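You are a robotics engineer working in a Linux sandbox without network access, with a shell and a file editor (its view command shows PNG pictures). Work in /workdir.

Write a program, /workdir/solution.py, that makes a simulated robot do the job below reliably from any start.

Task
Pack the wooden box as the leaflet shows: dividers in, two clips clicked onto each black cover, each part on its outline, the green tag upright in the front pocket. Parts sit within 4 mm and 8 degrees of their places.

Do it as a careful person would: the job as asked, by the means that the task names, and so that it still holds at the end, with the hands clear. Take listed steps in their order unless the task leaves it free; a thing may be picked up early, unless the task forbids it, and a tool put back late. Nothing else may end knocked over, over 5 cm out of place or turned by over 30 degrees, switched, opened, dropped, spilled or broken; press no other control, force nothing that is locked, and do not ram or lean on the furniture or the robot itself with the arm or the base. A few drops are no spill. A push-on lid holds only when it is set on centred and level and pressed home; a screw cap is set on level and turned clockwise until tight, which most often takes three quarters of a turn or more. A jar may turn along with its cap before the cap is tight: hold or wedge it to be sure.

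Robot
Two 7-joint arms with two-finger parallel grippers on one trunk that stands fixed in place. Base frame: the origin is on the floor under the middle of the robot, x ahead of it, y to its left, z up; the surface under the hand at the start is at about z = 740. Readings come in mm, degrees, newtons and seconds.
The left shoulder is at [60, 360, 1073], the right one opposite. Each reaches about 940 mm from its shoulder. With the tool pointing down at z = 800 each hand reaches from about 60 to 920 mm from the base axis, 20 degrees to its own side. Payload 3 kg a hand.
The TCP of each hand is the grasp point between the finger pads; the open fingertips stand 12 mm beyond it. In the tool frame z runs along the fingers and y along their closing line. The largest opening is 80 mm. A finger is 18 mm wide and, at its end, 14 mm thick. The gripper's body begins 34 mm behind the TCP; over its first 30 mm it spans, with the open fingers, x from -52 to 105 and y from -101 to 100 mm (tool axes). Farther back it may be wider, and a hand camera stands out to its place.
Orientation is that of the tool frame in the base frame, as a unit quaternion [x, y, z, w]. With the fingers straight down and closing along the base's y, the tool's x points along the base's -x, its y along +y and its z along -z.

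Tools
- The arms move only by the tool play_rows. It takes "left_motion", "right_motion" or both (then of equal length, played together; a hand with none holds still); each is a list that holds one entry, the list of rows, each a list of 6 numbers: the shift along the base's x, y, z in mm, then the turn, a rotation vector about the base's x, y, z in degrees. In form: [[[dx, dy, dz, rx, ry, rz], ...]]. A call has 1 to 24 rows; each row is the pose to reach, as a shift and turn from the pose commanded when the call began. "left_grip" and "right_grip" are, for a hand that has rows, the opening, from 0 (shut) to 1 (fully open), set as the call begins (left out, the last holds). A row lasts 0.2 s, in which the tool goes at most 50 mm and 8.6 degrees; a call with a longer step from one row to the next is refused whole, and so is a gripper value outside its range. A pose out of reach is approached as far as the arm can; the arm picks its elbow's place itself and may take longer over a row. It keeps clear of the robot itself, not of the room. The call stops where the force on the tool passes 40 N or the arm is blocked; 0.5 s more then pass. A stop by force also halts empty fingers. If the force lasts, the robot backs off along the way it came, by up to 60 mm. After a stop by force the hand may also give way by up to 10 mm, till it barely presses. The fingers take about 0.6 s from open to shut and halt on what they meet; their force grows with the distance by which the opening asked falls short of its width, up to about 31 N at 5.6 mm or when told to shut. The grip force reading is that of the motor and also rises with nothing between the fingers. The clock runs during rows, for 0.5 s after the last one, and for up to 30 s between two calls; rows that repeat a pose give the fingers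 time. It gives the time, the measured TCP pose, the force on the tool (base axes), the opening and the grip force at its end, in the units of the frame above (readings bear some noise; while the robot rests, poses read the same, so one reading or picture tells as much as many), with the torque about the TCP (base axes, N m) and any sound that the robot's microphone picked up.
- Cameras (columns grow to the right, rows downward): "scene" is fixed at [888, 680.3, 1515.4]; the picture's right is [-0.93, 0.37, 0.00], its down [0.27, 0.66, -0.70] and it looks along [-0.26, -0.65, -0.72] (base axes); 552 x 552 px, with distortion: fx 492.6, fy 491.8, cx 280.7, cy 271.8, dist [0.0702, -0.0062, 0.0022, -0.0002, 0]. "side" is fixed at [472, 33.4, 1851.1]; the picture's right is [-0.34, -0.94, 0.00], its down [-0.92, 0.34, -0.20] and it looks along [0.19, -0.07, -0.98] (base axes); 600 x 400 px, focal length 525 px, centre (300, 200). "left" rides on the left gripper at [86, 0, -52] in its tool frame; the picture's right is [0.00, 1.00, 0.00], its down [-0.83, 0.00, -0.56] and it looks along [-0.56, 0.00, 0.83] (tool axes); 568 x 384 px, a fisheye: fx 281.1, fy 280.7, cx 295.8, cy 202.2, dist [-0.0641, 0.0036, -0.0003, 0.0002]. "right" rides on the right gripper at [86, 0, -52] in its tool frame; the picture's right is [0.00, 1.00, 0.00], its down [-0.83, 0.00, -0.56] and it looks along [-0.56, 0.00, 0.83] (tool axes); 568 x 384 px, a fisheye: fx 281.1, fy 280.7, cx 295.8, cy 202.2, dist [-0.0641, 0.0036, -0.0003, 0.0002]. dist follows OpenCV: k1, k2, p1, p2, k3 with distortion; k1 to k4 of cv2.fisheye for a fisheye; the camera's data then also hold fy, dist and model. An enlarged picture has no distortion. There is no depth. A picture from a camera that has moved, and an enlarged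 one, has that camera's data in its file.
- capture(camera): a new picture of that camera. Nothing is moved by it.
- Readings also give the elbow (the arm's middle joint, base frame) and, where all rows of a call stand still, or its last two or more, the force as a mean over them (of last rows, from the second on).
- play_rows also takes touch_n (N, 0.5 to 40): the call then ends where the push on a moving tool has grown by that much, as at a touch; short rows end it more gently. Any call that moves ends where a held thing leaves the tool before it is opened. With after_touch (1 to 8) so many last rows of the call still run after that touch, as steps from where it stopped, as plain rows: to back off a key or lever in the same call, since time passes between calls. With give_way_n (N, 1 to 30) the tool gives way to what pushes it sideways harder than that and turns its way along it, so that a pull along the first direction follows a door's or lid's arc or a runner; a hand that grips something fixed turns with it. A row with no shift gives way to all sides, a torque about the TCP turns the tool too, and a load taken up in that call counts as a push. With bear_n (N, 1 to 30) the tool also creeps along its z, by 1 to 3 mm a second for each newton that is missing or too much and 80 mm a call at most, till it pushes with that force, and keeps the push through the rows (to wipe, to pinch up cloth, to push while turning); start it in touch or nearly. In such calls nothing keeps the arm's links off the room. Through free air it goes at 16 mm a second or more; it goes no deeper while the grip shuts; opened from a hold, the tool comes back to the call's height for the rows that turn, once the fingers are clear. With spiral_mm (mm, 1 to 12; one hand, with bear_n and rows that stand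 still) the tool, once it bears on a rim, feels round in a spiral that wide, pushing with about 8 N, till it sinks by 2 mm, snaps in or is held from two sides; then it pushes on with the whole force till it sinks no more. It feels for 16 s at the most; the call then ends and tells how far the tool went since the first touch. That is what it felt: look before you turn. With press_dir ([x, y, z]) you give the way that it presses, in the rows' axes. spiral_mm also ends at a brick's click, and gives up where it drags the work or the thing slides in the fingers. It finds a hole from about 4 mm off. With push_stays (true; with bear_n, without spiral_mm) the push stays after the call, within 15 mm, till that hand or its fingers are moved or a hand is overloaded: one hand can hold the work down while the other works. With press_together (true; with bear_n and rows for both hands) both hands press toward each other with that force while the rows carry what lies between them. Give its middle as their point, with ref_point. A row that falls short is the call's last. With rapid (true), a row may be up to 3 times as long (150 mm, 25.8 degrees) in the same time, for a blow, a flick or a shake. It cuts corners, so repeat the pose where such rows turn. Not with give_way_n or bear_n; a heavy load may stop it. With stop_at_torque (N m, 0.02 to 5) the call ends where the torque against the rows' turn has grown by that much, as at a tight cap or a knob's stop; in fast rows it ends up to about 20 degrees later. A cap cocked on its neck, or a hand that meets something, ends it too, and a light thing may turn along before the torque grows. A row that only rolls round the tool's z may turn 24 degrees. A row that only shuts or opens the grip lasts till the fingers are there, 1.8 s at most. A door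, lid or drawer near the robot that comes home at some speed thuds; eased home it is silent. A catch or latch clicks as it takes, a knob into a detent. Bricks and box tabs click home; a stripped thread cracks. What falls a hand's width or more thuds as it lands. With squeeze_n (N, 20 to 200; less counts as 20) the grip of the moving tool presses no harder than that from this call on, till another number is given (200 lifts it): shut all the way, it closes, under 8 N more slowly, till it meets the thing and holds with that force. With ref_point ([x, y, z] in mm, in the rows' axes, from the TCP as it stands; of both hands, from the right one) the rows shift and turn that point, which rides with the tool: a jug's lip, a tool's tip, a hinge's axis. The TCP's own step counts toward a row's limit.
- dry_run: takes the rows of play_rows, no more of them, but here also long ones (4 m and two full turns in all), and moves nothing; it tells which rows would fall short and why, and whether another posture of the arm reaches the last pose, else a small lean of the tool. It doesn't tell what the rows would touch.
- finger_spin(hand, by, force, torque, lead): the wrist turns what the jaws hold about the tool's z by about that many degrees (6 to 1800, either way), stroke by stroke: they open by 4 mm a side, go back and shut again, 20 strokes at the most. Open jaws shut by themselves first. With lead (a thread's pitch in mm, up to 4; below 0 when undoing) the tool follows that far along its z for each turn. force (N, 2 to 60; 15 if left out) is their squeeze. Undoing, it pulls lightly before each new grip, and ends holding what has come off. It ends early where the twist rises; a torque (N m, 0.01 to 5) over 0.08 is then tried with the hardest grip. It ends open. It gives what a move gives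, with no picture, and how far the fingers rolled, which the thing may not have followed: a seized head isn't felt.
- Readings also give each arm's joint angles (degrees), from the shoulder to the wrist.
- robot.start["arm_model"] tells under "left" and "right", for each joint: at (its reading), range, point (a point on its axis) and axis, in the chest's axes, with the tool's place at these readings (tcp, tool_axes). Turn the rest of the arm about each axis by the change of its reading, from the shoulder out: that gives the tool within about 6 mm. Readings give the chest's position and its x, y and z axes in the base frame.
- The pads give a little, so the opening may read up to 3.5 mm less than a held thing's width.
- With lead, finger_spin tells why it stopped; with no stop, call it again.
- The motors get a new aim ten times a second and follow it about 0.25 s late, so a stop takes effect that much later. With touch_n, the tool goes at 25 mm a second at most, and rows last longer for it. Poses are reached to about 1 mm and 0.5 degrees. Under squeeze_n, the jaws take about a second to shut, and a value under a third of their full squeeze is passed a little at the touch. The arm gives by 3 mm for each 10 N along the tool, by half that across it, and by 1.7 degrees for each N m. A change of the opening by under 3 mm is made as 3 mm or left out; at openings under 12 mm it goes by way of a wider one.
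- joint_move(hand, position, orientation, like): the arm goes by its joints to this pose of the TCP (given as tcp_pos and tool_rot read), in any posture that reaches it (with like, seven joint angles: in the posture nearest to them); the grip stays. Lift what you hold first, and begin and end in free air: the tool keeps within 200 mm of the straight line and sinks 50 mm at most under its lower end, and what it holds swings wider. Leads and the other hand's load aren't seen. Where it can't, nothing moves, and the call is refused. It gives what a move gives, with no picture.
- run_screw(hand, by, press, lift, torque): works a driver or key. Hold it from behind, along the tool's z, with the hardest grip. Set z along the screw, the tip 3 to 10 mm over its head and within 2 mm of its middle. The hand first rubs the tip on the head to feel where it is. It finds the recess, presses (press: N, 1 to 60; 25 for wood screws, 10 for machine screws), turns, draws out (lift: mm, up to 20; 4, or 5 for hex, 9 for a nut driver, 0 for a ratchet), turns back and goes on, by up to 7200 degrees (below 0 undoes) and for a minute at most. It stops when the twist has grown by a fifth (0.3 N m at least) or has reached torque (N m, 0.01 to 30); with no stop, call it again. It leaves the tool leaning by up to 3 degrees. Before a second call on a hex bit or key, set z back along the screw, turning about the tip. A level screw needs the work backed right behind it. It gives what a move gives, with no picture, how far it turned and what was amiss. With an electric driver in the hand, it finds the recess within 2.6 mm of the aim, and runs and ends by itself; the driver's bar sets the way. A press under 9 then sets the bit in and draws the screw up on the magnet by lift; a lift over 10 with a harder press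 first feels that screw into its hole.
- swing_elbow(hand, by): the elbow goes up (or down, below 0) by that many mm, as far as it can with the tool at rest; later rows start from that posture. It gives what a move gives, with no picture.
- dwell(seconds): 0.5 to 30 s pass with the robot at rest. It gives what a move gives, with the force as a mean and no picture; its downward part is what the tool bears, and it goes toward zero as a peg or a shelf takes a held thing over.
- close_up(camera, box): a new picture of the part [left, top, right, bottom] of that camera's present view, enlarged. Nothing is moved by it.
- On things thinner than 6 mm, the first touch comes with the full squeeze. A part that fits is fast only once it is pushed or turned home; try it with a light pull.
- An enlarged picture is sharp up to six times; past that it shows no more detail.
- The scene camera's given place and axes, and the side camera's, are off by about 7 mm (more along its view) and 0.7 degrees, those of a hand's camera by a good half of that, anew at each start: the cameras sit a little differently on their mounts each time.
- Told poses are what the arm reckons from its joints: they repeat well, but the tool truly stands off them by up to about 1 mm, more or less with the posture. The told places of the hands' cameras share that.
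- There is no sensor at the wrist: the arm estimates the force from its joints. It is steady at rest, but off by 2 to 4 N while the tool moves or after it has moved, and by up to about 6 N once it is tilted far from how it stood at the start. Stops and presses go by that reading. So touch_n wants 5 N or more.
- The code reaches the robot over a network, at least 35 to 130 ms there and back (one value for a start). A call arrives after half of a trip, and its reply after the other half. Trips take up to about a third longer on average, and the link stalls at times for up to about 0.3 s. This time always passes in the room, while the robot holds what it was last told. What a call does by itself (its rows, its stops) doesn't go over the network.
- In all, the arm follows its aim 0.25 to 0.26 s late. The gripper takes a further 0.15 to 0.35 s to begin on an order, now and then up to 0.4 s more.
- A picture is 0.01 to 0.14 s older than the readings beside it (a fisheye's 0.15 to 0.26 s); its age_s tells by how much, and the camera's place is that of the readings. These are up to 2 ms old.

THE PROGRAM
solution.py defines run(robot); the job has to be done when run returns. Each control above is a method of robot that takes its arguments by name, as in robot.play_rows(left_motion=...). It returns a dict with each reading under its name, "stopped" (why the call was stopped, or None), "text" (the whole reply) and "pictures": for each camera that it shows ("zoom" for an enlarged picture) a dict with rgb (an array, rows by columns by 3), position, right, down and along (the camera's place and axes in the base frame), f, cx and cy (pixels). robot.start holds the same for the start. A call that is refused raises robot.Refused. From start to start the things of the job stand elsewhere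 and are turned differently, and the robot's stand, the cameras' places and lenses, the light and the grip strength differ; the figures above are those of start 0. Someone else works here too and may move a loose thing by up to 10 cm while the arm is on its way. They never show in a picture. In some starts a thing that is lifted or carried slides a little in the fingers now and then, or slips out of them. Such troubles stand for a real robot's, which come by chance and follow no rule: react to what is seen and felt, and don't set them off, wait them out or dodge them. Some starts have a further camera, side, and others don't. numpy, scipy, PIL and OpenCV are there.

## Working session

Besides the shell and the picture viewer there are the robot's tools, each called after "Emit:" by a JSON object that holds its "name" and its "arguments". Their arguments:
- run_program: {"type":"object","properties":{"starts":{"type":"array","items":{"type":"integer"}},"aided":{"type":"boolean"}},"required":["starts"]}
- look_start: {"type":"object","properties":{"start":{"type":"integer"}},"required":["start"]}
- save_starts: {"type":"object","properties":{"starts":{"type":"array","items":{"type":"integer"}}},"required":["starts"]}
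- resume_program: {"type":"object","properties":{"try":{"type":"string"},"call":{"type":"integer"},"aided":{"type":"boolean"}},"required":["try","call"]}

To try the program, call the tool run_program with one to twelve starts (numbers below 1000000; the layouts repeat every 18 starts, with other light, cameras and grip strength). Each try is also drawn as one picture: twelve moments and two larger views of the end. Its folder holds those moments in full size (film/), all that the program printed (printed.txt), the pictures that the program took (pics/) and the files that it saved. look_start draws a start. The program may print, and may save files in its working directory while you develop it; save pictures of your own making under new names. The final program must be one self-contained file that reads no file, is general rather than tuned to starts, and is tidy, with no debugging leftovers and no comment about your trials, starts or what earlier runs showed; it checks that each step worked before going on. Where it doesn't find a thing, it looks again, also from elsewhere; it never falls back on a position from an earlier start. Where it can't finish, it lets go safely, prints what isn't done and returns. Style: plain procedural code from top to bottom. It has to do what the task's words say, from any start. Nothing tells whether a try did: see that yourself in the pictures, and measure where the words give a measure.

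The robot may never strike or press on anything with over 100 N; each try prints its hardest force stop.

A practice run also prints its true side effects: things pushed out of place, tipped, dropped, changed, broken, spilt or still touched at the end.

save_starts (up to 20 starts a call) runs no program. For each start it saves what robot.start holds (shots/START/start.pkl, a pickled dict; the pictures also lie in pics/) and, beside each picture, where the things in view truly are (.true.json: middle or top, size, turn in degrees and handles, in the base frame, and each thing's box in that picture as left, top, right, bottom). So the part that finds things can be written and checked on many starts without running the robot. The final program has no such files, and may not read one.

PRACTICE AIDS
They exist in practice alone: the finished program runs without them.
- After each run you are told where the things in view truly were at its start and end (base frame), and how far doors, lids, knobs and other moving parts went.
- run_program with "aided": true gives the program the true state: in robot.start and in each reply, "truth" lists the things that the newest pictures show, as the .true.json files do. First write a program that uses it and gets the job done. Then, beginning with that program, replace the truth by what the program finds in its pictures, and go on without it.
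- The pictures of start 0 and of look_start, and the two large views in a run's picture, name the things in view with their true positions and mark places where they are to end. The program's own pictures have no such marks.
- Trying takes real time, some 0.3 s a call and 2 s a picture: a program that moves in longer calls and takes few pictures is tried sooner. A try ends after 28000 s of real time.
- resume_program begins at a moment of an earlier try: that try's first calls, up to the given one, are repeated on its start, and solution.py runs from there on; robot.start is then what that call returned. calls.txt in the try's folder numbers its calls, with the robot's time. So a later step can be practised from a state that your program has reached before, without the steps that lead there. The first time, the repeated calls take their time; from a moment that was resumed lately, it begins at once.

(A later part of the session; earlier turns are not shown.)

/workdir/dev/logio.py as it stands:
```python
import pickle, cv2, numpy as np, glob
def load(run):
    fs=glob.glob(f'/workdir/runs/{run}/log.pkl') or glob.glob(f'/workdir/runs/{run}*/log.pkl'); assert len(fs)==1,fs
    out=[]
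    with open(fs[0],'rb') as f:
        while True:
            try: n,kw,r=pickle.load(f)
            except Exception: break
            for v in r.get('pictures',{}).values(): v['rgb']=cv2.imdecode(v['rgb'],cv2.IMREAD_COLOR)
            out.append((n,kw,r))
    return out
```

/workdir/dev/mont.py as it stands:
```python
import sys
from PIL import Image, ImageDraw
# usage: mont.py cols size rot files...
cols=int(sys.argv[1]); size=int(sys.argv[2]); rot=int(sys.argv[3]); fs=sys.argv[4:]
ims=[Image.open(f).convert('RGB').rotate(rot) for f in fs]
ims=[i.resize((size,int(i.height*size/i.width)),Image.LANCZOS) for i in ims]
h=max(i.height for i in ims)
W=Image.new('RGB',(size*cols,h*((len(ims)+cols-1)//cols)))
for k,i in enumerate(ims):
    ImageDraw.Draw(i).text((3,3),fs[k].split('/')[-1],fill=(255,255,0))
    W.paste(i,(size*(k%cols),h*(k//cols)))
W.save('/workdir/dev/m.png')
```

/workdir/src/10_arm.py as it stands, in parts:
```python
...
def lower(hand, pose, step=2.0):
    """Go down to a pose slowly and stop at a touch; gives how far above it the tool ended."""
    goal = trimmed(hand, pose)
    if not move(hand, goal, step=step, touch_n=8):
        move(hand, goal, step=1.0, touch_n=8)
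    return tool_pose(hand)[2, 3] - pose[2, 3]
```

```bash
cd /workdir; cat dev/build.py; cat dev/x3.py; cat dev/x4.py; cat dev/nt.sh dev/nj.sh dev/an.sh; cat dev/ed.py
```

```text
import glob,sys,re,ast
src=''.join(open(f).read() for f in sorted(glob.glob('/workdir/src/*.py')))
if len(sys.argv)>1 and sys.argv[1]=='final':
    tree=ast.parse(src); lines=src.split('\n'); drop=set()
    for n in ast.walk(tree):
        if isinstance(n,ast.If) and not n.orelse and all(isinstance(b,ast.Expr) and isinstance(b.value,ast.Call) and getattr(b.value.func,'id','')=='note' for b in n.body): drop|=set(range(n.lineno-1,n.end_lineno))
        if isinstance(n,ast.Expr) and isinstance(n.value,ast.Call) and getattr(n.value.func,'id','')=='note': drop|=set(range(n.lineno-1,n.end_lineno))
    src='\n'.join(l for i,l in enumerate(lines) if i not in drop)
else:
    src+=open('/workdir/dev/rec.py').read()+open('/workdir/dev/devtail.py').read()
    if sys.argv[1:2]==['exp']: src+=open(sys.argv[2]).read(); del sys.argv[1:3]
    if len(sys.argv)>2:
        d='/workdir/runs/'+sys.argv[1]; src=src.replace('_RESUME=None','_RESUME=%r'%((d+'/state%04d.pkl'%int(sys.argv[2]),d+'/lens.pkl'),))
ast.parse(src); open('/workdir/solution.py','w').write(src); print(len(src.split('\n')),'lines')

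_travel=travel; _drop={}
_P=dict(clip=0.55,cup=0.6,long=0.4,short=0.35,tag=0.8,cover=0.25,bezel=0.25)
def travel(hand,pose):
    load=load_of(hand)
    if load and not load['thing'].get('tried') and not _RESUME:
        if 'rng' not in _drop: _drop['rng']=np.random.default_rng(int(S['box'][0,3]*1000))
        rng=_drop['rng']; load['thing']['tried']=True
        if rng.random()<_P[load['thing']['kind']]:
            start=S['aim'][hand]; level=max(start[2,3],pose[2,3]); ends=[raised(e,level-e[2,3]) for e in(start,pose)]
            lift=clear_height(hand,between(hand,*ends,12)+ends); ends=[in_reach(hand,raised(e,lift)) for e in ends]
            rows=between(hand,start,ends[0],20)+between(hand,*ends,35); n=len(rows); rows+=[rows[-1]]*4
            k=int(rng.integers(0,n))
            if k: play(hand,rows[:k])
            note('INJECT',load['thing']['kind'],k,n)
            play(hand,rows[k:k+4],**{hand+'_grip':max(0,load['way']['span']+(9 if load['way']['hold']==0 else -9))/80})
    return _travel(hand,pose)
_search=search
def search(thing,views,low,high):
    r=_search(thing,views,low,high); k=thing['kind']
    T=[t for t in S['robot'].truth or [] if k in t['name']]
    if T:
        p=middle_of(k,thing['pose']); t=min(T,key=lambda t:np.linalg.norm(p-t['centre']))
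        note('  truth',r,k,np.array(t['centre']),'err',p-t['centre'],'tilt',t['tilt'],tilt_of(thing['pose']),'box',within(S['box'],p))
    return r
_run2=_run
def _run(robot):
    _drop.clear(); _run2(robot)

_work=work
def work():
    for t in S['things']:
        if t['step'] is None and t['kind']=='tag': look_again('right',t)
    _work()
_in_hand=in_hand
def in_hand(hand,roll):
    _in_hand(hand,roll); load=S['load']; k=load['thing']['kind']
    for t in S['robot'].truth or []:
        if k in t['name']:
            p=tool_pose(hand)@load['pose']; e=(middle_of(k,p)-t['centre'])
            if np.linalg.norm(e)<20: note('  truth',k,e@tool_pose(hand)[:3,:3],'tilt',tilt_of(p),t['tilt'],wrap(yaw_of(p)-t['yaw'],180))
#!/bin/bash
# nt.sh run from to [width]
grep -v " press \|anyhow\|way up\|^#[0-9]* box \[\|measure.*True\| socket " /workdir/runs/$1/notes.txt | sed 's/stopped in row \([0-9]*\) ([a-z ]*): the force on the tool changed by as much.*tool got/touch r\1/; /straighten/!s/ \[[^][]*, [^][]*, [^][]*, [^][]*, [^][]*, [^][]*, [^][]*\]$//' | grep -v "touch r" | awk -F'[# ]' -v a=${2:-0} -v b=${3:-99999} '$2>=a && $2<=b' | cut -c1-${4:-140}
#!/bin/bash
# only the recovery story of a run: nj.sh run from to
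/workdir/dev/nt.sh $1 ${2:-0} ${3:-99999} ${4:-135} | grep -v "calibrated\| things \|FOUND\|straighten\|LOST" | awk '
/ put / {if ($5<2.8&&$5>-1.5&&$7==0) next}
/ take / {if ($5<2.5 && $6>1) next}
/ felt / {if ($3<1.5&&$3>-1.5&&NF==4) next}
/ pressed / {if ($0~/snap/) next}
/ in hand / {s=$0; gsub(/[][]/,"",s); split(s,a," "); if (a[5]^2+a[7]^2<6 && a[11]>0.35) next}
/ CHECK / {s=$0; gsub(/[][]/,"",s); split(s,a," "); if (a[4]^2+a[5]^2<6 && a[6]^2<4) next}
/ handover / {if ($9>2) next}
/ == job / {s=$0; gsub(/[][]/,"",s); split(s,a," "); printf "%s %s %s g%s p%s r%s (%d,%d)->(%d,%d) %s c%d\n",a[1],a[4],toupper(substr(a[5],1,1)),a[6],a[7],a[8],a[9],a[10],a[11],a[12],(a[13]=="True"?"box":a[14]=="True"?"over":"aside"),a[15]; next}
{print}'
#!/bin/bash
# anomalies of a batch
for d in /workdir/runs/$1*; do echo "== $(basename $d) $(grep -c '== job' $d/notes.txt) jobs; $(tail -1 $d/printed.txt | cut -c1-100)"
awk '
/LOST|False$|FALLEN|RIGHT/ {print substr($0,1,110); next}
/ things / {n++; if(n>1) print $1,"things",gsub(/\(/,"("); next}
/ put / {if ($5>2.8||$5<-1.5) print; next}
/ take / {if ($5>=2.5) print; next}
/ felt / {if ($3>1.5||$3<-1.5) print; next}
/ pressed / {if ($0!~/snap/) print; next}
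/ in hand / {s=$0; gsub(/[][]/,"",s); split(s,a," "); if (a[5]^2+a[7]^2>4 || a[11]<0.4) print; next}
/ CHECK / {s=$0; gsub(/[][]/,"",s); split(s,a," "); if (a[4]^2+a[5]^2>5) print; next}
/ box / {s=$0; gsub(/[][]/,"",s); split(s,a," "); if (a[3]^2+a[4]^2>4||a[6]<0.55) print; next}
/ stop / {if ($0!~/changed by as much|left the tool/) print substr($0,1,200)}
' $d/notes.txt | head -${2:-14}; done
def sub(f,a,b,n=1):
    f='/workdir/'+f; s=open(f).read(); assert a in s,(f,a); open(f,'w').write(s.replace(a,b) if n==0 else s.replace(a,b,n))
def between(f,a,b,new):
    f='/workdir/'+f; s=open(f).read(); i=s.index(a); j=len(s) if b is None else s.index(b,i+1); open(f,'w').write(s[:i]+new+s[j:])
```

```bash
cd /workdir; bash dev/nt.sh 021_start4 60 175 | cut -c1-220
```

```text
#64 put long left 1.00 1.00 0
#71 felt 0.20 2.70
#72 == job short left 0 0 0 [693.9 375.1] [590.6 118.5] True False 6.69
#80 take short left 0.30 3.20 1.50
#87 put short left 40.60 1.50 0
#94 put short left 4.50 3.60 0
#114 FOUND short 0.85 [694.8 420.5 769.0] 0.00
#114   truth True short [695.0 420.0 769.0] err [-0.2 0.5 0.0] tilt 0 0.00 box [-15.4 318.1 19.0]
#114 == job short left 0 0 0 [693.9 420.1] [590.7 118.1] True False 6.03
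#123 take short left -0.20 3.20 1.40
#133 put short left 0.60 2.60 0
#140 felt 0.20 2.50
#141 == job short left 0 0 0 [694.8 420.5] [684.3 96.5] True False 4.74
#144 measure short [-26.7 -16.1 -0.2] 0.25 1.00 False
#149 take short left 0.10 0.00 1.70
#168 FOUND short 0.94 [606.0 114.9 773.0] 0.00
#168   truth True short [591.0 118.0 773.0] err [15.0 -3.1 0.0] tilt 0 0.00 box [-32.9 0.6 23.0]
#168 == job short right 0 0 0 [606.0 114.9] [684.6 95.9] True False 8.16
```

```bash
cd /workdir; awk -F'[# ]' '$2>=55 && $2<=100' runs/021_start4/notes.txt | grep -v anyhow | cut -c1-260; cat dev/lg.py; python dev/lg.py 021_start4 72 96 left; ls runs/021_start4 | head -40; cat dev/rec.py dev/devtail.py
```

```text
#57 box [-0.1 0.1 -0.0] 0.90 0.60
#64 put long left 1.00 1.00 0
#70 stop left stopped in row 24 (left hand): the force on the tool changed by as much as was asked; the commanded pose now lies on the row's line, as far along as the tool got [637.4 106.8 808.2] for [637.2 107.5 803.5] [14.4, 36.4, 9.4, 108.6, -9.6, 35.5, 16.
#71 stop left stopped in row 6 (left hand): the force on the tool changed by as much as was asked; the commanded pose now lies on the row's line, as far along as the tool got [636.9 107.2 808.2] for [637.1 107.5 802.9] [14.4, 36.3, 9.4, 108.7, -9.6, 35.4, 16.9
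#71 felt 0.20 2.70
#72 == job short left 0 0 0 [693.9 375.1] [590.6 118.5] True False 6.69
#75 measure short [0.8 0.4 0.1] 0.91 1.00 True
#80 take short left 0.30 3.20 1.50
#83 box [0.1 0.0 -0.0] 0.75 0.74
#86 stop left stopped in row 10 (left hand): the force on the tool changed by as much as was asked; the commanded pose now lies on the row's line, as far along as the tool got [597.7 148.3 835.0] for [597.2 147.8 801.7] [-2.5, 28.6, 23.6, 120.5, -20.0, 34.8, -
#87 stop left stopped in row 7 (left hand): the force on the tool changed by as much as was asked; the commanded pose now lies on the row's line, as far along as the tool got [597.4 147.8 834.6] for [597.4 148.0 812.1] [-2.4, 28.6, 23.6, 120.5, -20.1, 34.8, -6
#87 put short left 40.60 1.50 0
#94 put short left 4.50 3.60 0
import sys; sys.path.insert(0,'/workdir/dev')
from logio import load
import numpy as np
from scipy.spatial.transform import Rotation
np.set_printoptions(precision=1,suppress=True,linewidth=220)
L=load(sys.argv[1]); a,b=int(sys.argv[2]),int(sys.argv[3]); h=sys.argv[4]
for i in range(a,min(b+1,len(L))):
    n,kw,r=L[i]
    if h+'_tcp_pos' not in r: print(i,n,r.get('refused','')); continue
    rows=kw.get(h+'_motion',[[[0]*6]])[0]
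    e=Rotation.from_matrix(Rotation.from_quat(r[h+'_tool_rot']).as_matrix()@np.diag([-1.,1,-1])).as_euler('ZYX',degrees=True)
    print(i,'%.1f'%r['clock'],len(rows),np.array(rows[-1][:3]),{k[:7]:round(v,2) for k,v in kw.items() if 'motion' not in k and not isinstance(v,(str,list))} or '',np.array(r[h+'_tcp_pos']),e,'F',np.array(r[h+'_contact_force']),'w',r[h+'_width'],r.get('heard',''),(r['stopped'] or '')[:30])
72 152.6 6 [ 0.4  0.4 39.8]  [637.6 107.4 847.9] [-13.    0.1   0.1] F [-0.1 -0.5  0.4] w 0.0  
73 154.4 2 [0. 0. 0.] {'left_gr': 1.0} [637.6 107.4 847.8] [-12.9   0.1   0.1] F [-0.1 -0.5  0.4] w 80.0  
74 158.2 16 [ 56.6 267.6  59.1]  [694.3 374.8 906.7] [-90.    0.1  -0.1] F [-0.7 -1.   0.8] w 80.0  
75 close_up 
76 160.2 2 [0. 0. 0.] {'left_gr': 0.38} [694.2 374.7 906.6] [-90.    0.1  -0.1] F [-0.7 -0.9  0.9] w 30.2  
77 164.8 20 [-29.2   0.3 -75.1]  [664.9 375.6 832. ] [-0.1  0.1 -0.1] F [ 0.5  1.  -0.3] w 30.2  
78 166.1 3 [  0.   0. -20.]  [664.9 375.8 812. ] [-0.1  0.1 -0.1] F [0.  0.4 1. ] w 30.2  
79 169.3 13 [ -0.1  -0.3 -22. ] {'touch_n': 8} [664.8 375.6 790.3] [ 0.3  0.1 -0.1] F [0.4 0.7 1.3] w 30.2  
80 170.7 2 [0. 0. 0.] {'left_gr': 0.0} [664.8 375.6 789.8] [ 0.3  0.1 -0.1] F [0.5 0.9 1.5] w 3.2  
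81 172.5 6 [ 0.  0. 25.]  [664.8 375.2 815.1] [ 0.3  0.1 -0.1] F [ 1.6  0.4 -0.5] w 3.2  
82 177.2 20 [ -67.2 -227.4   42. ]  [597.9 147.5 857.1] [-102.9   -0.    -0.3] F [ 0.8 -0.6  0.1] w 3.2  
83 capture 
84 178.4 2 [ 0.1  0.  -9. ]  [597.8 147.6 848.1] [-103.4    0.2    0.1] F [ 0.3 -0.3  0.6] w 3.2  
85 179.4 2 [-0.3  0.1 -0.1]  [597.6 147.7 847.9] [-103.3    0.1    0.1] F [ 0.2 -0.1  0.8] w 3.2  
86 182.0 24 [ -0.1   0.  -46.2] {'touch_n': 8} [597.7 148.3 835. ] [-102.8    0.2   -0.1] F [-0.4  0.2  2.6] w 3.2  stopped in row 10 (left hand):
87 183.9 24 [ -0.3  -0.3 -22.9] {'touch_n': 8} [597.4 147.8 834.6] [-102.9    0.2   -0.1] F [-0.1  0.1  1.5] w 3.2  stopped in row 7 (left hand): 
88 186.5 10 [ 0.1 -0.1 52.4]  [597.3 147.2 887.2] [-102.9   -0.2   -0.3] F [ 0.7 -0.2  0.4] w 3.2  
89 191.2 19 [ 67.2 227.7 -37. ]  [665.  374.8 849.7] [ 0.3 -0.6 -0.1] F [0.  0.5 0.7] w 3.2  
90 193.6 9 [  0.   0. -32.]  [665.1 375.1 817.6] [ 0.2 -0.6 -0.1] F [0.9 0.  1.4] w 3.2  
91 194.6 2 [-0.3  0.4  0.4]  [664.2 375.7 817.7] [ 0.3  0.2 -0.2] F [ 0.8 -0.2  1.3] w 3.2  
92 195.6 2 [ 0.6 -0.2  0.3]  [664.8 375.2 818.3] [-0.3 -0.1  0.2] F [ 0.2 -0.2  0.9] w 3.2  
93 196.6 2 [-0.   0.3 -0.3]  [664.8 375.3 818.4] [ 0.2 -0.1  0.2] F [ 0.1 -0.5  1. ] w 3.2  
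94 200.1 14 [ -0.    0.2 -25.4] {'touch_n': 8} [665.8 376.  794.5] [ 0.2 -0.5 -0.2] F [-0.3 -1.1  3.6] w 3.0  
95 201.5 2 [0. 0. 0.] {'left_gr': 0.25} [664.5 375.8 792.3] [ 0.2  0.3 -0.3] F [-0.4 -1.3  1. ] w 20.0  
96 203.3 6 [ 0.  0. 22.]  [664.3 376.1 814.6] [ 0.2  0.3 -0.3] F [-0.2  0.1  1.2] w 20.0  
calls.txt
film
film.png
fits.pkl
lens.pkl
log.pkl
notes.txt
o0049_measure.jpg
o0057_box.jpg
o0075_measure.jpg
o0083_box.jpg
o0104_box.jpg
o0114_FOUND.jpg
o0118_measure.jpg
o0126_box.jpg
o0144_measure.jpg
o0158_box.jpg
o0168_FOUND.jpg
o0173_measure.jpg
o0181_box.jpg
o0203_measure.jpg
o0211_box.jpg
o0231_measure.jpg
o0239_box.jpg
o0259_measure.jpg
o0267_box.jpg
o0287_measure.jpg
o0295_box.jpg
o0320_box.jpg
o0331_FOUND.jpg
o0341_box.jpg
o0365_box.jpg
o0375_FOUND.jpg
o0387_box.jpg
o0393_box.jpg
o0399_box.jpg
o0401_box.jpg
o0407_box.jpg
o0413_box.jpg
o0415_box.jpg
import pickle as _pickle
class Rec:
    """dev only: logs every call"""
    def __init__(s,robot):
        s._r=robot; s.start=robot.start; s.Refused=robot.Refused; s._f=open('log.pkl','wb'); s.n=0; s.truth=None
        s._put('start',{},robot.start)
    def _put(s,name,kw,r):
        r=dict(r); r['pictures']={k:{**v,'rgb':cv2.imencode('.png',v['rgb'],[cv2.IMWRITE_PNG_COMPRESSION,1])[1]} for k,v in r.get('pictures',{}).items()}
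        _pickle.dump((name,kw,r),s._f); s._f.flush()
    def __getattr__(s,name):
        def f(**kw):
            try: r=getattr(s._r,name)(**kw)
            except s.Refused as e:
                s._put(name,kw,{'refused':str(e)}); raise
            s.n+=1; s.truth=r.get('truth'); s._put(name,kw,r); return r
        return f

# ---- dev only
_out=[None]; _RESUME=None
def note(*a,pic=None,quiet=False):
    def f(v):
        if isinstance(v,np.ndarray): return '['+' '.join('%.1f'%x for x in v.ravel())+']'
        if isinstance(v,(float,np.floating)): return '%.2f'%v
        return str(v)
    n=getattr(S.get('robot'),'n',0)
    line='#%d '%n+' '.join(f(v) for v in a)
    if _out[0] is None: _out[0]=open('notes.txt','w')
    _out[0].write(line+'\n'); _out[0].flush()
    if pic:
        view,kind,pose=pic; im=view['rgb'].copy(); e=edges_of(kind,pose,eye(view)); P=placed(pose,e[:,:3]); P=P[sees(view,P)]
        for u in project(view,P): cv2.circle(im,tuple(np.rint(u*16).astype(int).tolist()),14,(255,0,0),-1,cv2.LINE_AA,4)
        cv2.putText(im,line[:70],(2,26),0,0.45,(255,255,0)); cv2.imwrite('o%04d_%s.jpg'%(n,a[0].replace(' ','')),im[...,::-1])
def _snap():
    d={k:v for k,v in S.items() if k not in('robot','lens')}
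    d['read']={k:v for k,v in S['read'].items() if k!='pictures'}; d['room']=d['room'].astype(np.float16)
    _pickle.dump(d,open('state%04d.pkl'%S['robot'].n,'wb'))
_pack=pack
def pack(step):
    _snap(); return _pack(step)
_align=align
def align(kind,pose,views,spread,frame=None,mount_spread=np.zeros(6),search=True):
    r=_align(kind,pose,views,spread,frame,mount_spread,search)
    if len(views)==1 and views[0].get('n')==S['robot'].n and S.get('grey'):
        _pickle.dump(dict(n=S['robot'].n,kind=kind,pose=pose,spread=spread,frame=frame,out=r,blocks=views[0]['blocks'],tool=views[0]['tool'],hand=views[0]['hand'],
            S={k:S[k] for k in('box','mount','things','grey','load')}),_fits[0]); _fits[0].flush()
    return r
_view_of=view_of
def view_of(hand,picture): return dict(_view_of(hand,picture),n=S['robot'].n)
_run=run; _fits=[None]; _begin=begin; _survey=survey
def begin(robot):
    if not _RESUME: return _begin(robot)
    S.clear(); S.update(_pickle.load(open(_RESUME[0],'rb'))); S['room']=S['room'].astype(float); S['robot']=robot
    S['lens']=_pickle.load(open(_RESUME[1],'rb')); S['skip']=True
    S.setdefault('posture',{h:_pickle.load(open(_RESUME[1].replace('lens','log'),'rb'))[2][h+'_joint angles'] for h in SIDE})
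def survey(*a):
    if not S.pop('skip',None): return _survey(*a)
def run(robot):
    _out[0]=None; _fits[0]=open('fits.pkl','wb')
    robot=Rec(robot)
    try: _run(robot)
    finally:
        _snap(); _pickle.dump(S['lens'],open('lens.pkl','wb'))
```

```bash
cd /workdir; python dev/mont.py 2 600 0 runs/021_start4/o0075_measure.jpg runs/021_start4/o0083_box.jpg runs/021_start4/o0104_box.jpg runs/021_start4/o0114_FOUND.jpg; python - <<'E'
import sys; sys.path.insert(0,'dev')
from logio import load
L=load('021_start4')
for i in (49,57,75,83,100,104,114):
    r=L[i][2]
    for t in r.get('truth') or []:
        if 'divider' in t['name'] or 'box' in t['name'].lower(): print(i,t['name'],t['centre'],t.get('yaw'),t.get('tilt'))
E
```

```text
49 wooden set box [636.0, 103.0, 769.0] -13.0 0
49 long divider [695.0, 330.0, 769.0] 0.0 0
49 short divider [695.0, 420.0, 769.0] 0.0 0
49 short divider [695.0, 375.0, 769.0] 0.0 0
57 wooden set box [636.0, 103.0, 769.0] -13.0 0
57 long divider [638.0, 107.0, 836.0] -13.0 1
57 short divider [695.0, 420.0, 769.0] 0.0 0
57 short divider [695.0, 375.0, 769.0] 0.0 0
75 wooden set box [636.0, 103.0, 769.0] -13.0 0
75 long divider [637.0, 108.0, 773.0] -13.0 0
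75 short divider [695.0, 420.0, 769.0] 0.0 0
75 short divider [695.0, 375.0, 769.0] 0.0 0
83 wooden set box [636.0, 103.0, 769.0] -13.0 0
83 long divider [637.0, 108.0, 773.0] -13.0 0
83 short divider [695.0, 420.0, 769.0] 0.0 0
83 short divider [592.0, 120.0, 830.0] -103.0 6
100 wooden set box [636.0, 102.0, 769.0] -13.0 0
100 long divider [638.0, 107.0, 773.0] -13.0 0
100 short divider [695.0, 420.0, 769.0] 0.0 0
100 short divider [696.0, 376.0, 769.0] 0.0 0
104 wooden set box [636.0, 102.0, 769.0] -13.0 0
104 long divider [638.0, 107.0, 773.0] -13.0 0
104 short divider [695.0, 420.0, 769.0] 0.0 0
104 short divider [696.0, 376.0, 769.0] 0.0 0
114 wooden set box [636.0, 102.0, 769.0] -13.0 0
114 long divider [638.0, 107.0, 773.0] -13.0 0
114 short divider [695.0, 420.0, 769.0] 0.0 0
114 short divider [696.0, 376.0, 769.0] 0.0 0
```

View /workdir/dev/m.png

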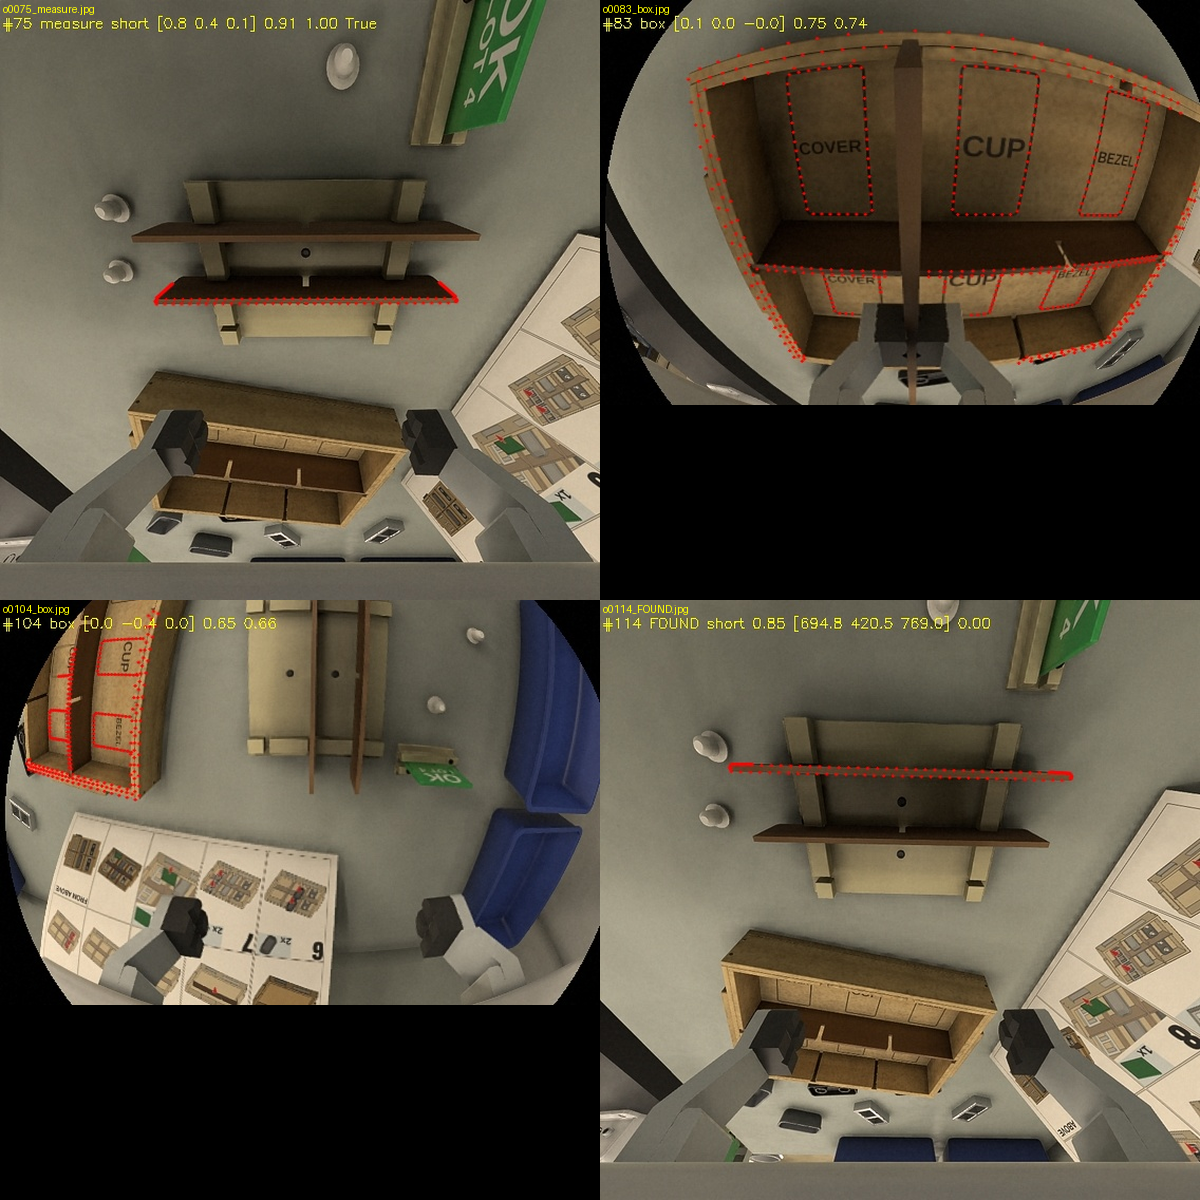

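```bash
cd /workdir; bash dev/nt.sh 021_start7 100 300 200; python - <<'E'
import sys; sys.path.insert(0,'dev')
from logio import load
L=load('021_start7')
last={}
for i in range(0,470):
    r=L[i][2]
    for t in r.get('truth') or []:
        if 'box' in t['name'].lower():
            k=t['name']; v=(t['centre'],t.get('yaw'),t.get('tilt'))
            if last.get(k)!=v: print(i,k,v); last[k]=v
E
```

```text
#102 FOUND short 0.71 [695.3 275.5 769.0] 0.00
#102   truth True short [695.0 275.0 769.0] err [0.3 0.5 0.0] tilt 0 0.00 box [-298.3 -37.5 19.0]
#102 == job short left 0 0 0 [694.4 274.9] [714.6 23.2] True False 6.61
#111 take short left 0.00 3.40 1.20
#113 INJECT short 6 12
#114 LOST short [711.2 68.8 813.0]
#132 FOUND short 0.69 [695.3 320.3 769.0] 0.00
#142 FOUND short 0.76 [703.3 147.5 766.1] 1.67
#142   truth True short [704.0 148.0 763.0] err [-0.7 -0.5 3.1] tilt 0 1.67 box [-171.5 -20.1 16.1]
#142 == job short left 0 0 0 [695.3 275.5] [714.7 22.9] True False 4.98
#145 measure short [-0.0 13.5 0.1] 0.08 1.00 False
#150 take short left 0.10 0.00 1.10
#169 FOUND short 0.73 [703.2 147.5 766.6] 1.50
#169   truth True short [704.0 148.0 763.0] err [-0.8 -0.5 3.6] tilt 0 1.50 box [-171.3 -19.8 16.6]
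#169 == drag short left [-92.3 15.0 -0.0] [703.6 154.3 804.8] [-17.7 53.1 0.0]
#177 felt -7.18 50.86 1.30
#196 FOUND short 0.83 [695.0 319.6 770.6] 2.09
#196   truth True short [695.0 320.0 769.0] err [-0.0 -0.4 1.6] tilt 0 2.09 box [-342.5 -40.3 20.6]
#196 == job short left 0 0 0 [695.1 318.8] [714.5 23.0] True False 6.01
#205 take short left -0.18 3.40 0.60
#222 put short left 46.20 1.50 0
#230 put short left 1.60 5.10 0
#233 == job short left 0 0 0 [695.2 275.0] [719.4 -88.0] True False 6.63
#241 take short left -0.90 3.40 2.30
#251 put short left 1.30 1.50 0
#258 felt 0.40 1.80
#259 == job short right 0 8 0 [703.6 147.0] [712.2 -181.9] True False 16.50
#265 measure short [10.0 5.9 -0.0] 0.27 1.00 False
#270 take short right -0.05 0.00 -0.10
#290 FOUND short 0.88 [699.5 155.3 742.0] 90.00
#290   truth True short [699.0 156.0 742.0] err [0.5 -0.7 0.0] tilt 90 90.00 box [-288.3 -34.8 -8.0]
#290 == job short right 11 0 0 [698.8 132.4] [695.5 229.9] False True 76.01
0 wooden set box ([706.0, -24.0, 769.0], -94.0, 0)
207 wooden set box ([711.0, -135.0, 769.0], -94.0, 0)
219 wooden set box ([711.0, -133.0, 769.0], -94.0, 0)
251 wooden set box ([711.0, -134.0, 769.0], -94.0, 0)
```

```bash
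cd /workdir; python dev/lg.py 021_start7 168 222 left | cut -c1-190; python - <<'E'
import sys; sys.path.insert(0,'dev')
from logio import load
L=load('021_start7')
for i in range(176,226):
    r=L[i][2]
    if r.get('pictures'): print(i,[(t['name'][:9],t['centre'],t.get('yaw'),t.get('tilt')) for t in r.get('truth') or [] if 'box' in t['name'] or 'short' in t['name']])
E
awk -F'[# ]' '$2>=205 && $2<=222' runs/021_start7/notes.txt | grep -v anyhow | cut -c1-160
```

```text
168 431.1 13 [-6.8 42.1  0. ]  [728.8 173.  934.9] [46.7  0.3 -0.4] F [ 0.8 -0.3  0.6] w 79.4  
169 close_up 
170 463.0 2 [0. 0. 0.] {'left_gr': 0.0} [728.8 173.  934.9] [46.7  0.2 -0.3] F [ 1.  -0.1  0.5] w 0.0  
171 468.4 24 [-24.8 -18.4 -43.4]  [703.3 154.7 891.4] [-92.3 -15.1  -0.5] F [-0.6 -0.2  2.2] w 0.0  
172 470.0 5 [  0.    0.  -61.5]  [704.  154.9 829.7] [-92.3 -15.1  -0.5] F [ 1.3 -0.1  2.3] w 0.0  
173 471.2 3 [-0.4 -0.6 -9.9]  [703.8 154.2 820. ] [-92.5 -15.   -0. ] F [ 0.6 -0.5  1.2] w 0.0  
174 472.2 2 [-0.2  0.1 -0.2]  [703.8 154.2 820.1] [-92.5 -15.   -0. ] F [ 0.6 -0.5  1.2] w 0.0  
175 473.2 2 [-0.2  0.1 -0.3]  [704.  154.3 818.9] [-92.  -14.9   0. ] F [ 0.8 -0.7  1.1] w 0.0  
176 477.7 24 [ -0.2   0.  -34.7] {'touch_n': 8} [703.9 153.9 797.7] [-92.  -14.9   0. ] F [0.8 0.3 0.9] w 0.0  stopped in row 19 (left hand):
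177 479.6 24 [ -0.8   0.1 -23.2] {'touch_n': 8} [703.6 154.1 797.6] [-92.  -14.9   0. ] F [0.7 0.1 1.3] w 0.0  stopped in row 7 (left hand): 
178 482.8 13 [-17.7  53.1   0. ] {'bear_n': 5} [684.4 201.8 777.3] [-92.  -14.9   0. ] F [ 0.2 -0.8  2.4] w 0.0  
179 484.4 5 [-1.5 -5.4 29.7]  [683.8 196.7 807.3] [-92.  -14.9   0. ] F [ 0.5 -0.4  1. ] w 0.0  
180 486.2 2 [0. 0. 0.] {'left_gr': 1.0} [683.8 196.7 807.2] [-92.  -14.9   0. ] F [ 0.6 -0.4  1.1] w 80.0  
181 491.6 24 [-39.7  81.5 162.7]  [643.5 277.4 969.9] [-14.4  14.9   0.3] F [ 0.1 -0.2  0.7] w 80.0  
182 capture 
183 493.7 7 [ -34.5 -135.7    0. ]  [608.8 142.4 969.4] [-14.5  14.9   0.4] F [0.2 1.1 0.6] w 80.0  
184 capture 
185 495.9 7 [143.2  35.8   0. ]  [752.8 178.  969.7] [-14.5   4.9   0.3] F [1.2 1.8 1.1] w 80.0  
186 capture 
187 514.5 2 [0. 0. 0.] {'left_gr': 1.0} [752.6 177.9 969.7] [-14.5   4.9   0.3] F [1.2 1.7 1.3] w 80.0  
188 519.9 24 [-92.8 129.9   0. ]  [659.6 307.7 969.5] [-168.9   -0.     0.1] F [ 0.8 -0.2  1.4] w 80.0  
189 521.3 4 [  0.    0.  -55.3]  [659.9 307.8 914.1] [-168.7   -0.     0.1] F [0.4 0.4 1.5] w 80.0  
190 close_up 
191 524.6 13 [ 32.1 -28.    0. ]  [692.5 279.7 914.7] [-94.   -0.1   0.1] F [-0.6  0.7  1. ] w 80.0  
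192 close_up 
193 528.1 14 [36.2 26.7  0. ]  [727.9 307.  914.6] [-13.8  -0.1  -0.1] F [ 0.1 -0.3  1.2] w 80.0  
194 close_up 
195 531.4 13 [-17.3  39.    0. ]  [710.8 345.9 914.4] [61.1 -0.  -0.2] F [ 0.9  0.6 -0.3] w 80.0  
196 close_up 
197 543.5 2 [0. 0. 0.] {'left_gr': 1.0} [710.9 345.9 914.4] [61.1 -0.  -0.2] F [ 1.1  0.3 -0.3] w 80.0  
198 549.0 24 [-17.3 -26.3 -13. ]  [693.6 319.3 901.9] [-89.8   0.2   0.2] F [0.4 0.2 0.1] w 80.0  
199 549.9 2 [  0.   0. -13.]  [693.5 319.5 888.5] [-89.8   0.2   0.1] F [1.2 0.6 0.9] w 80.0  
200 close_up 
201 551.7 2 [0. 0. 0.] {'left_gr': 0.38} [693.5 319.6 888.4] [-89.8   0.2   0.1] F [1.3 0.6 0.9] w 30.5  
202 556.3 20 [-29.8  -3.1 -75.2]  [663.3 316.3 813. ] [ 0.  -0.2 -1.9] F [0.3 0.  2.5] w 30.5  
203 557.5 3 [  0.   0. -20.]  [663.8 316.6 793.7] [ 0.1 -0.2 -1.9] F [ 0.6 -0.1  0.8] w 30.5  
204 558.7 3 [ 0.8  4.1 -2.2] {'touch_n': 8} [664.7 320.9 791.3] [ 0.  -0.2 -1.9] F [ 0.3 -0.5  0.6] w 30.5  
205 560.0 2 [0. 0. 0.] {'left_gr': 0.0} [664.6 320.9 791.4] [ 0.1 -0.2 -1.9] F [ 0.3 -0.5  0.6] w 3.4  
206 561.8 6 [ 0.  0. 25.]  [664.  320.7 816.4] [ 0.  -0.2 -1.9] F [ 0.5  0.6 -2.4] w 3.4  
207 565.1 13 [  19.2 -300.5   20.7]  [684.   20.6 836.4] [-4.1  0.1  0.1] F [ 2.2  2.9 -0.1] w 3.4  
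208 capture 
209 568.9 15 [ 10.5  40.8 133. ]  [693.9  61.2 970.3] [-30.7  14.9   0.2] F [ 1.  -0.1  0.9] w 3.4  
210 capture 
211 570.8 6 [ -71.2 -120.5    0. ]  [622.5 -59.8 969.5] [-30.8  15.    0. ] F [1.7 1.6 1.1] w 3.4  
212 capture 
213 572.3 4 [101.   21.6   0. ]  [724.4 -37.8 969.6] [-30.9   5.1   0.5] F [0.3 1.1 1. ] w 3.4  
214 capture 
215 576.7 14 [ -36.   -52.9 -133. ]  [687.9 -91.3 842.9] [-4.4  0.   0.3] F [-1.6  1.9 10.9] w 3.4  
216 capture 
217 577.9 2 [ 0.6 -0.1 -9. ]  [689.5 -92.7 842.7] [-4.4 -0.3  0.1] F [-4.3  2.5 23.4] w 3.4  
218 579.1 3 [-0.1  6.8  5.3]  [689.6 -87.7 842.7] [-3.9 -0.4 -0.9] F [-0.8 -4.5 15.9] w 3.4  
219 580.1 2 [-0.2  1.8  5.3]  [687.7 -82.6 837.8] [-3.6  0.5  0.8] F [ 0.7 -1.4  1. ] w 3.4  
220 581.3 3 [ 1.7 -3.3 10.2]  [689.9 -85.1 848.3] [-3.6  0.2  0.2] F [1.3 1.5 0.5] w 3.4  
221 583.7 24 [ -0.4  -0.8 -46.5] {'touch_n': 8} [691.4 -86.1 840.6] [-3.6 -0.4 -0.2] F [1.2 1.1 2. ] w 3.4  stopped in row 9 (left hand): 
222 585.8 24 [ -0.9   4.5 -22.7] {'touch_n': 8} [690.3 -85.4 840.2] [-4.1 -0.3  0. ] F [0.8 0.7 1.5] w 3.4  stopped in row 7 (left hand): 
182 [('wooden se', [706.0, -24.0, 769.0], -94.0, 0), ('short div', [695.0, 320.0, 769.0], 0.0, 0), ('short div', [699.0, 156.0, 742.0], -2.0, 90)]
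184 [('wooden se', [706.0, -24.0, 769.0], -94.0, 0), ('short div', [695.0, 320.0, 769.0], 0.0, 0), ('short div', [699.0, 156.0, 742.0], -2.0, 90)]
186 [('wooden se', [706.0, -24.0, 769.0], -94.0, 0), ('short div', [695.0, 320.0, 769.0], 0.0, 0), ('short div', [699.0, 156.0, 742.0], -2.0, 90)]
190 [('wooden se', [706.0, -24.0, 769.0], -94.0, 0), ('short div', [695.0, 320.0, 769.0], 0.0, 0), ('short div', [699.0, 156.0, 742.0], -2.0, 90)]
192 [('wooden se', [706.0, -24.0, 769.0], -94.0, 0), ('short div', [695.0, 320.0, 769.0], 0.0, 0), ('short div', [699.0, 156.0, 742.0], -2.0, 90)]
194 [('wooden se', [706.0, -24.0, 769.0], -94.0, 0), ('short div', [695.0, 320.0, 769.0], 0.0, 0), ('short div', [699.0, 156.0, 742.0], -2.0, 90)]
196 [('wooden se', [706.0, -24.0, 769.0], -94.0, 0), ('short div', [695.0, 320.0, 769.0], 0.0, 0), ('short div', [699.0, 156.0, 742.0], -2.0, 90)]
200 [('wooden se', [706.0, -24.0, 769.0], -94.0, 0), ('short div', [695.0, 320.0, 769.0], 0.0, 0), ('short div', [699.0, 156.0, 742.0], -2.0, 90)]
208 [('wooden se', [711.0, -135.0, 769.0], -94.0, 0), ('short div', [714.0, 19.0, 814.0], -4.0, 1), ('short div', [699.0, 156.0, 742.0], -2.0, 90)]
210 [('wooden se', [711.0, -135.0, 769.0], -94.0, 0), ('short div', [714.0, 49.0, 941.0], -31.0, 15), ('short div', [699.0, 156.0, 742.0], -2.0, 90)]
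212 [('wooden se', [711.0, -135.0, 769.0], -94.0, 0), ('short div', [643.0, -72.0, 940.0], -31.0, 15), ('short div', [699.0, 156.0, 742.0], -2.0, 90)]
214 [('wooden se', [711.0, -135.0, 769.0], -94.0, 0), ('short div', [749.0, -52.0, 945.0], -31.0, 5), ('short div', [699.0, 156.0, 742.0], -2.0, 90)]
216 [('wooden se', [711.0, -135.0, 769.0], -94.0, 0), ('short div', [718.0, -93.0, 821.0], -4.0, 1), ('short div', [699.0, 156.0, 742.0], -2.0, 90)]
#205 take short left -0.18 3.40 0.60
#208 box [0.7 -2.3 -0.1] 0.13 0.65
#214 box [5.2 -2.2 0.2] 0.16 0.70
#214 box [-1.7 -5.0 0.0] 0.78 0.73
#214 box [-0.0 -0.0 -0.0] 0.78 0.73
#216 box [0.6 -0.0 0.1] 0.80 0.68
#221 stop left stopped in row 9 (left hand): the force on the tool changed by as much as was asked; the commanded pose now lies on the row's line, as far along 
#222 stop left stopped in row 7 (left hand): the force on the tool changed by as much as was asked; the commanded pose now lies on the row's line, as far along 
#222 put short left 46.20 1.50 0
```

```bash
cd /workdir; python - <<'E'
import sys,pickle; sys.path.insert(0,'dev')
from logio import load
import numpy as np
np.set_printoptions(precision=1,suppress=True,linewidth=200)
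L=load('021_start7')
print(np.array(L[207][1]['left_motion'][0]))
print(L[207][2]['text'][:600])
print(np.array(L[113][1]['left_motion'][0])[-1], L[112][2]['left_tcp_pos'],L[113][2]['left_tcp_pos'])
S=pickle.load(open('runs/021_start7/state0196.pkl','rb'))
print(S['box'])
for t in S['things']:
    if t['kind'] in('long','short'): print(t['kind'],t['step'],t['pose'])
E
```

```text
[[   0.     0.    10.4    0.     0.     0. ]
 [   0.     0.    20.7    0.     0.     0. ]
 [   0.9  -13.4   20.7    0.1    0.    -0.2]
 [   3.   -47.6   20.7    0.3    0.    -0.7]
 [   5.2  -81.8   20.7    0.6    0.1   -1.2]
 [   7.4 -116.    20.7    0.9    0.1   -1.7]
 [   9.6 -150.2   20.7    1.1    0.1   -2.2]
 [  11.8 -184.5   20.7    1.4    0.1   -2.6]
 [  14.  -218.7   20.7    1.6    0.1   -3.1]
 [  16.2 -252.9   20.7    1.9    0.2   -3.6]
 [  18.4 -287.1   20.7    2.1    0.2   -4.1]
 [  19.2 -300.5   20.7    2.2    0.2   -4.3]
 [  19.2 -300.5   20.7    2.2    0.2   -4.3]]
clock: 565.1
left_tcp_pos: [684.0, 20.6, 836.4]
left_tool_rot: [0.036, 0.999, 0.001, -0.001]
left_contact_force: [2.2, 2.9, -0.1]
left_torque: [-0.22, 0.42, 0.12]
left_width: 3.4
left_gripper_force: 34.4
left_joint angles: [30.3, 44.9, -2.1, 87.0, 1.9, 48.2, 23.4]
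left_elbow: [304.9, 220.9, 1238.1]
right_tcp_pos: [469.4, -440.4, 1039.9]
right_tool_rot: [0.0, 0.996, 0.001, -0.085]
right_contact_force: [-0.7, 0.3, 0.2]
right_torque: [0.16, -0.23, 0.06]
right_width: 80.0
right_gripper_force: 0.1
right_joint angles: [2.0, -15.2, -11.9, 137.9, -5.0, 66.7, -6.9]
right_elbow: [56.0, -377.1, 1399.1]
l
[  6.  -76.7  41.8  -0.2   0.1  -1.3] [665.0, 275.4, 814.7] [671.4, 199.1, 856.6]
[[ -0.1   1.    0.  711.1]
 [ -1.   -0.1   0.  -24.9]
 [  0.    0.    1.  750. ]
 [  0.    0.    0.    1. ]]
long 0 [[ -0.1   1.    0.  711.1]
 [ -1.   -0.1   0.  -24.9]
 [  0.    0.    1.  750. ]
 [  0.    0.    0.    1. ]]
short None [[  1.   -0.   -0.  695.1]
 [  0.    1.    0.  318.8]
 [  0.   -0.    1.  747.7]
 [  0.    0.    0.    1. ]]
short None [[ -1.   -0.   -0.  703.6]
 [  0.   -1.    0.  147. ]
 [ -0.    0.    1.  743.6]
 [  0.    0.    0.    1. ]]
```

```bash
cd /workdir; bash dev/nj.sh 021_start7 300 900 170 | head -70; python - <<'E'
import sys; sys.path.insert(0,'dev')
from logio import load
L=load('021_start7')
last=None
for i in range(300,len(L),1):
    r=L[i][2]
    if r.get('pictures'):
        v=[(t['centre'],t.get('yaw'),t.get('tilt')) for t in r.get('truth') or [] if 'cover' in t['name']]
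        if len(v)==2 and v!=last: print(i,v); last=v
E
```

```text
#304 INJECT short 2 24
#327   truth True short [699.0 156.0 742.0] err [0.8 -0.7 0.0] tilt 90 90.00 box [-288.2 -34.4 -8.0]
#327 short R g11 p0 r0 (699,132)->(695,229) over c75
#367 short L g0 p16 r0 (695,229)->(711,-182) box c25
#393 == drag cover right [1.0 -0.0 0.0] [552.7 -251.6 766.0] [-12.0 0.8 0.0]
#401 felt -13.40 14.00 3.10
#441   truth True cover [765.0 -312.0 747.0] err [-0.2 -0.0 0.5] tilt 0 0.00 box [173.6 61.5 -2.5]
#441 == drag cover right [85.9 -0.0 0.0] [764.2 -321.0 766.0] [91.4 -45.3 -0.0]
#448 felt -0.20 14.00 0.50
#467   truth True cover [856.0 -357.0 747.0] err [0.3 0.3 0.5] tilt 0 0.00 box [213.0 155.3 -2.5]
#467 cover R g0 p8 r0 (856,-356)->(666,-34) box c28
#477 INJECT cover 1 15
#495   truth True cover [857.0 -357.0 747.0] err [0.6 -0.1 0.5] tilt 0 0.00 box [213.0 156.8 -2.5]
#495 cover R g0 p8 r0 (857,-357)->(667,-34) box c28
#550 things
#550 cover R g0 p0 r13 (567,-296)->(776,-42) box c46
#559 INJECT cover 6 14
#597   truth False cover [658.0 -197.0 771.0] err [46.2 67.0 46.1] tilt 90 4.59 box [-3.3 -11.3 67.1]
#626 things
#661   truth False cover [658.0 -197.0 771.0] err [57.2 63.4 -13.5] tilt 90 0.00 box [0.0 0.0 7.5]
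#690 things
#725   truth False cover [658.0 -197.0 771.0] err [57.2 63.6 -13.5] tilt 90 0.00 box [0.0 0.0 7.5]
#754 things
#789   truth False cover [658.0 -197.0 771.0] err [57.3 62.8 -13.5] tilt 90 0.00 box [0.0 0.0 7.5]
#818 things
#853   truth False cover [658.0 -197.0 771.0] err [57.3 63.3 -13.5] tilt 90 0.00 box [0.0 0.0 7.5]
#882 things
```

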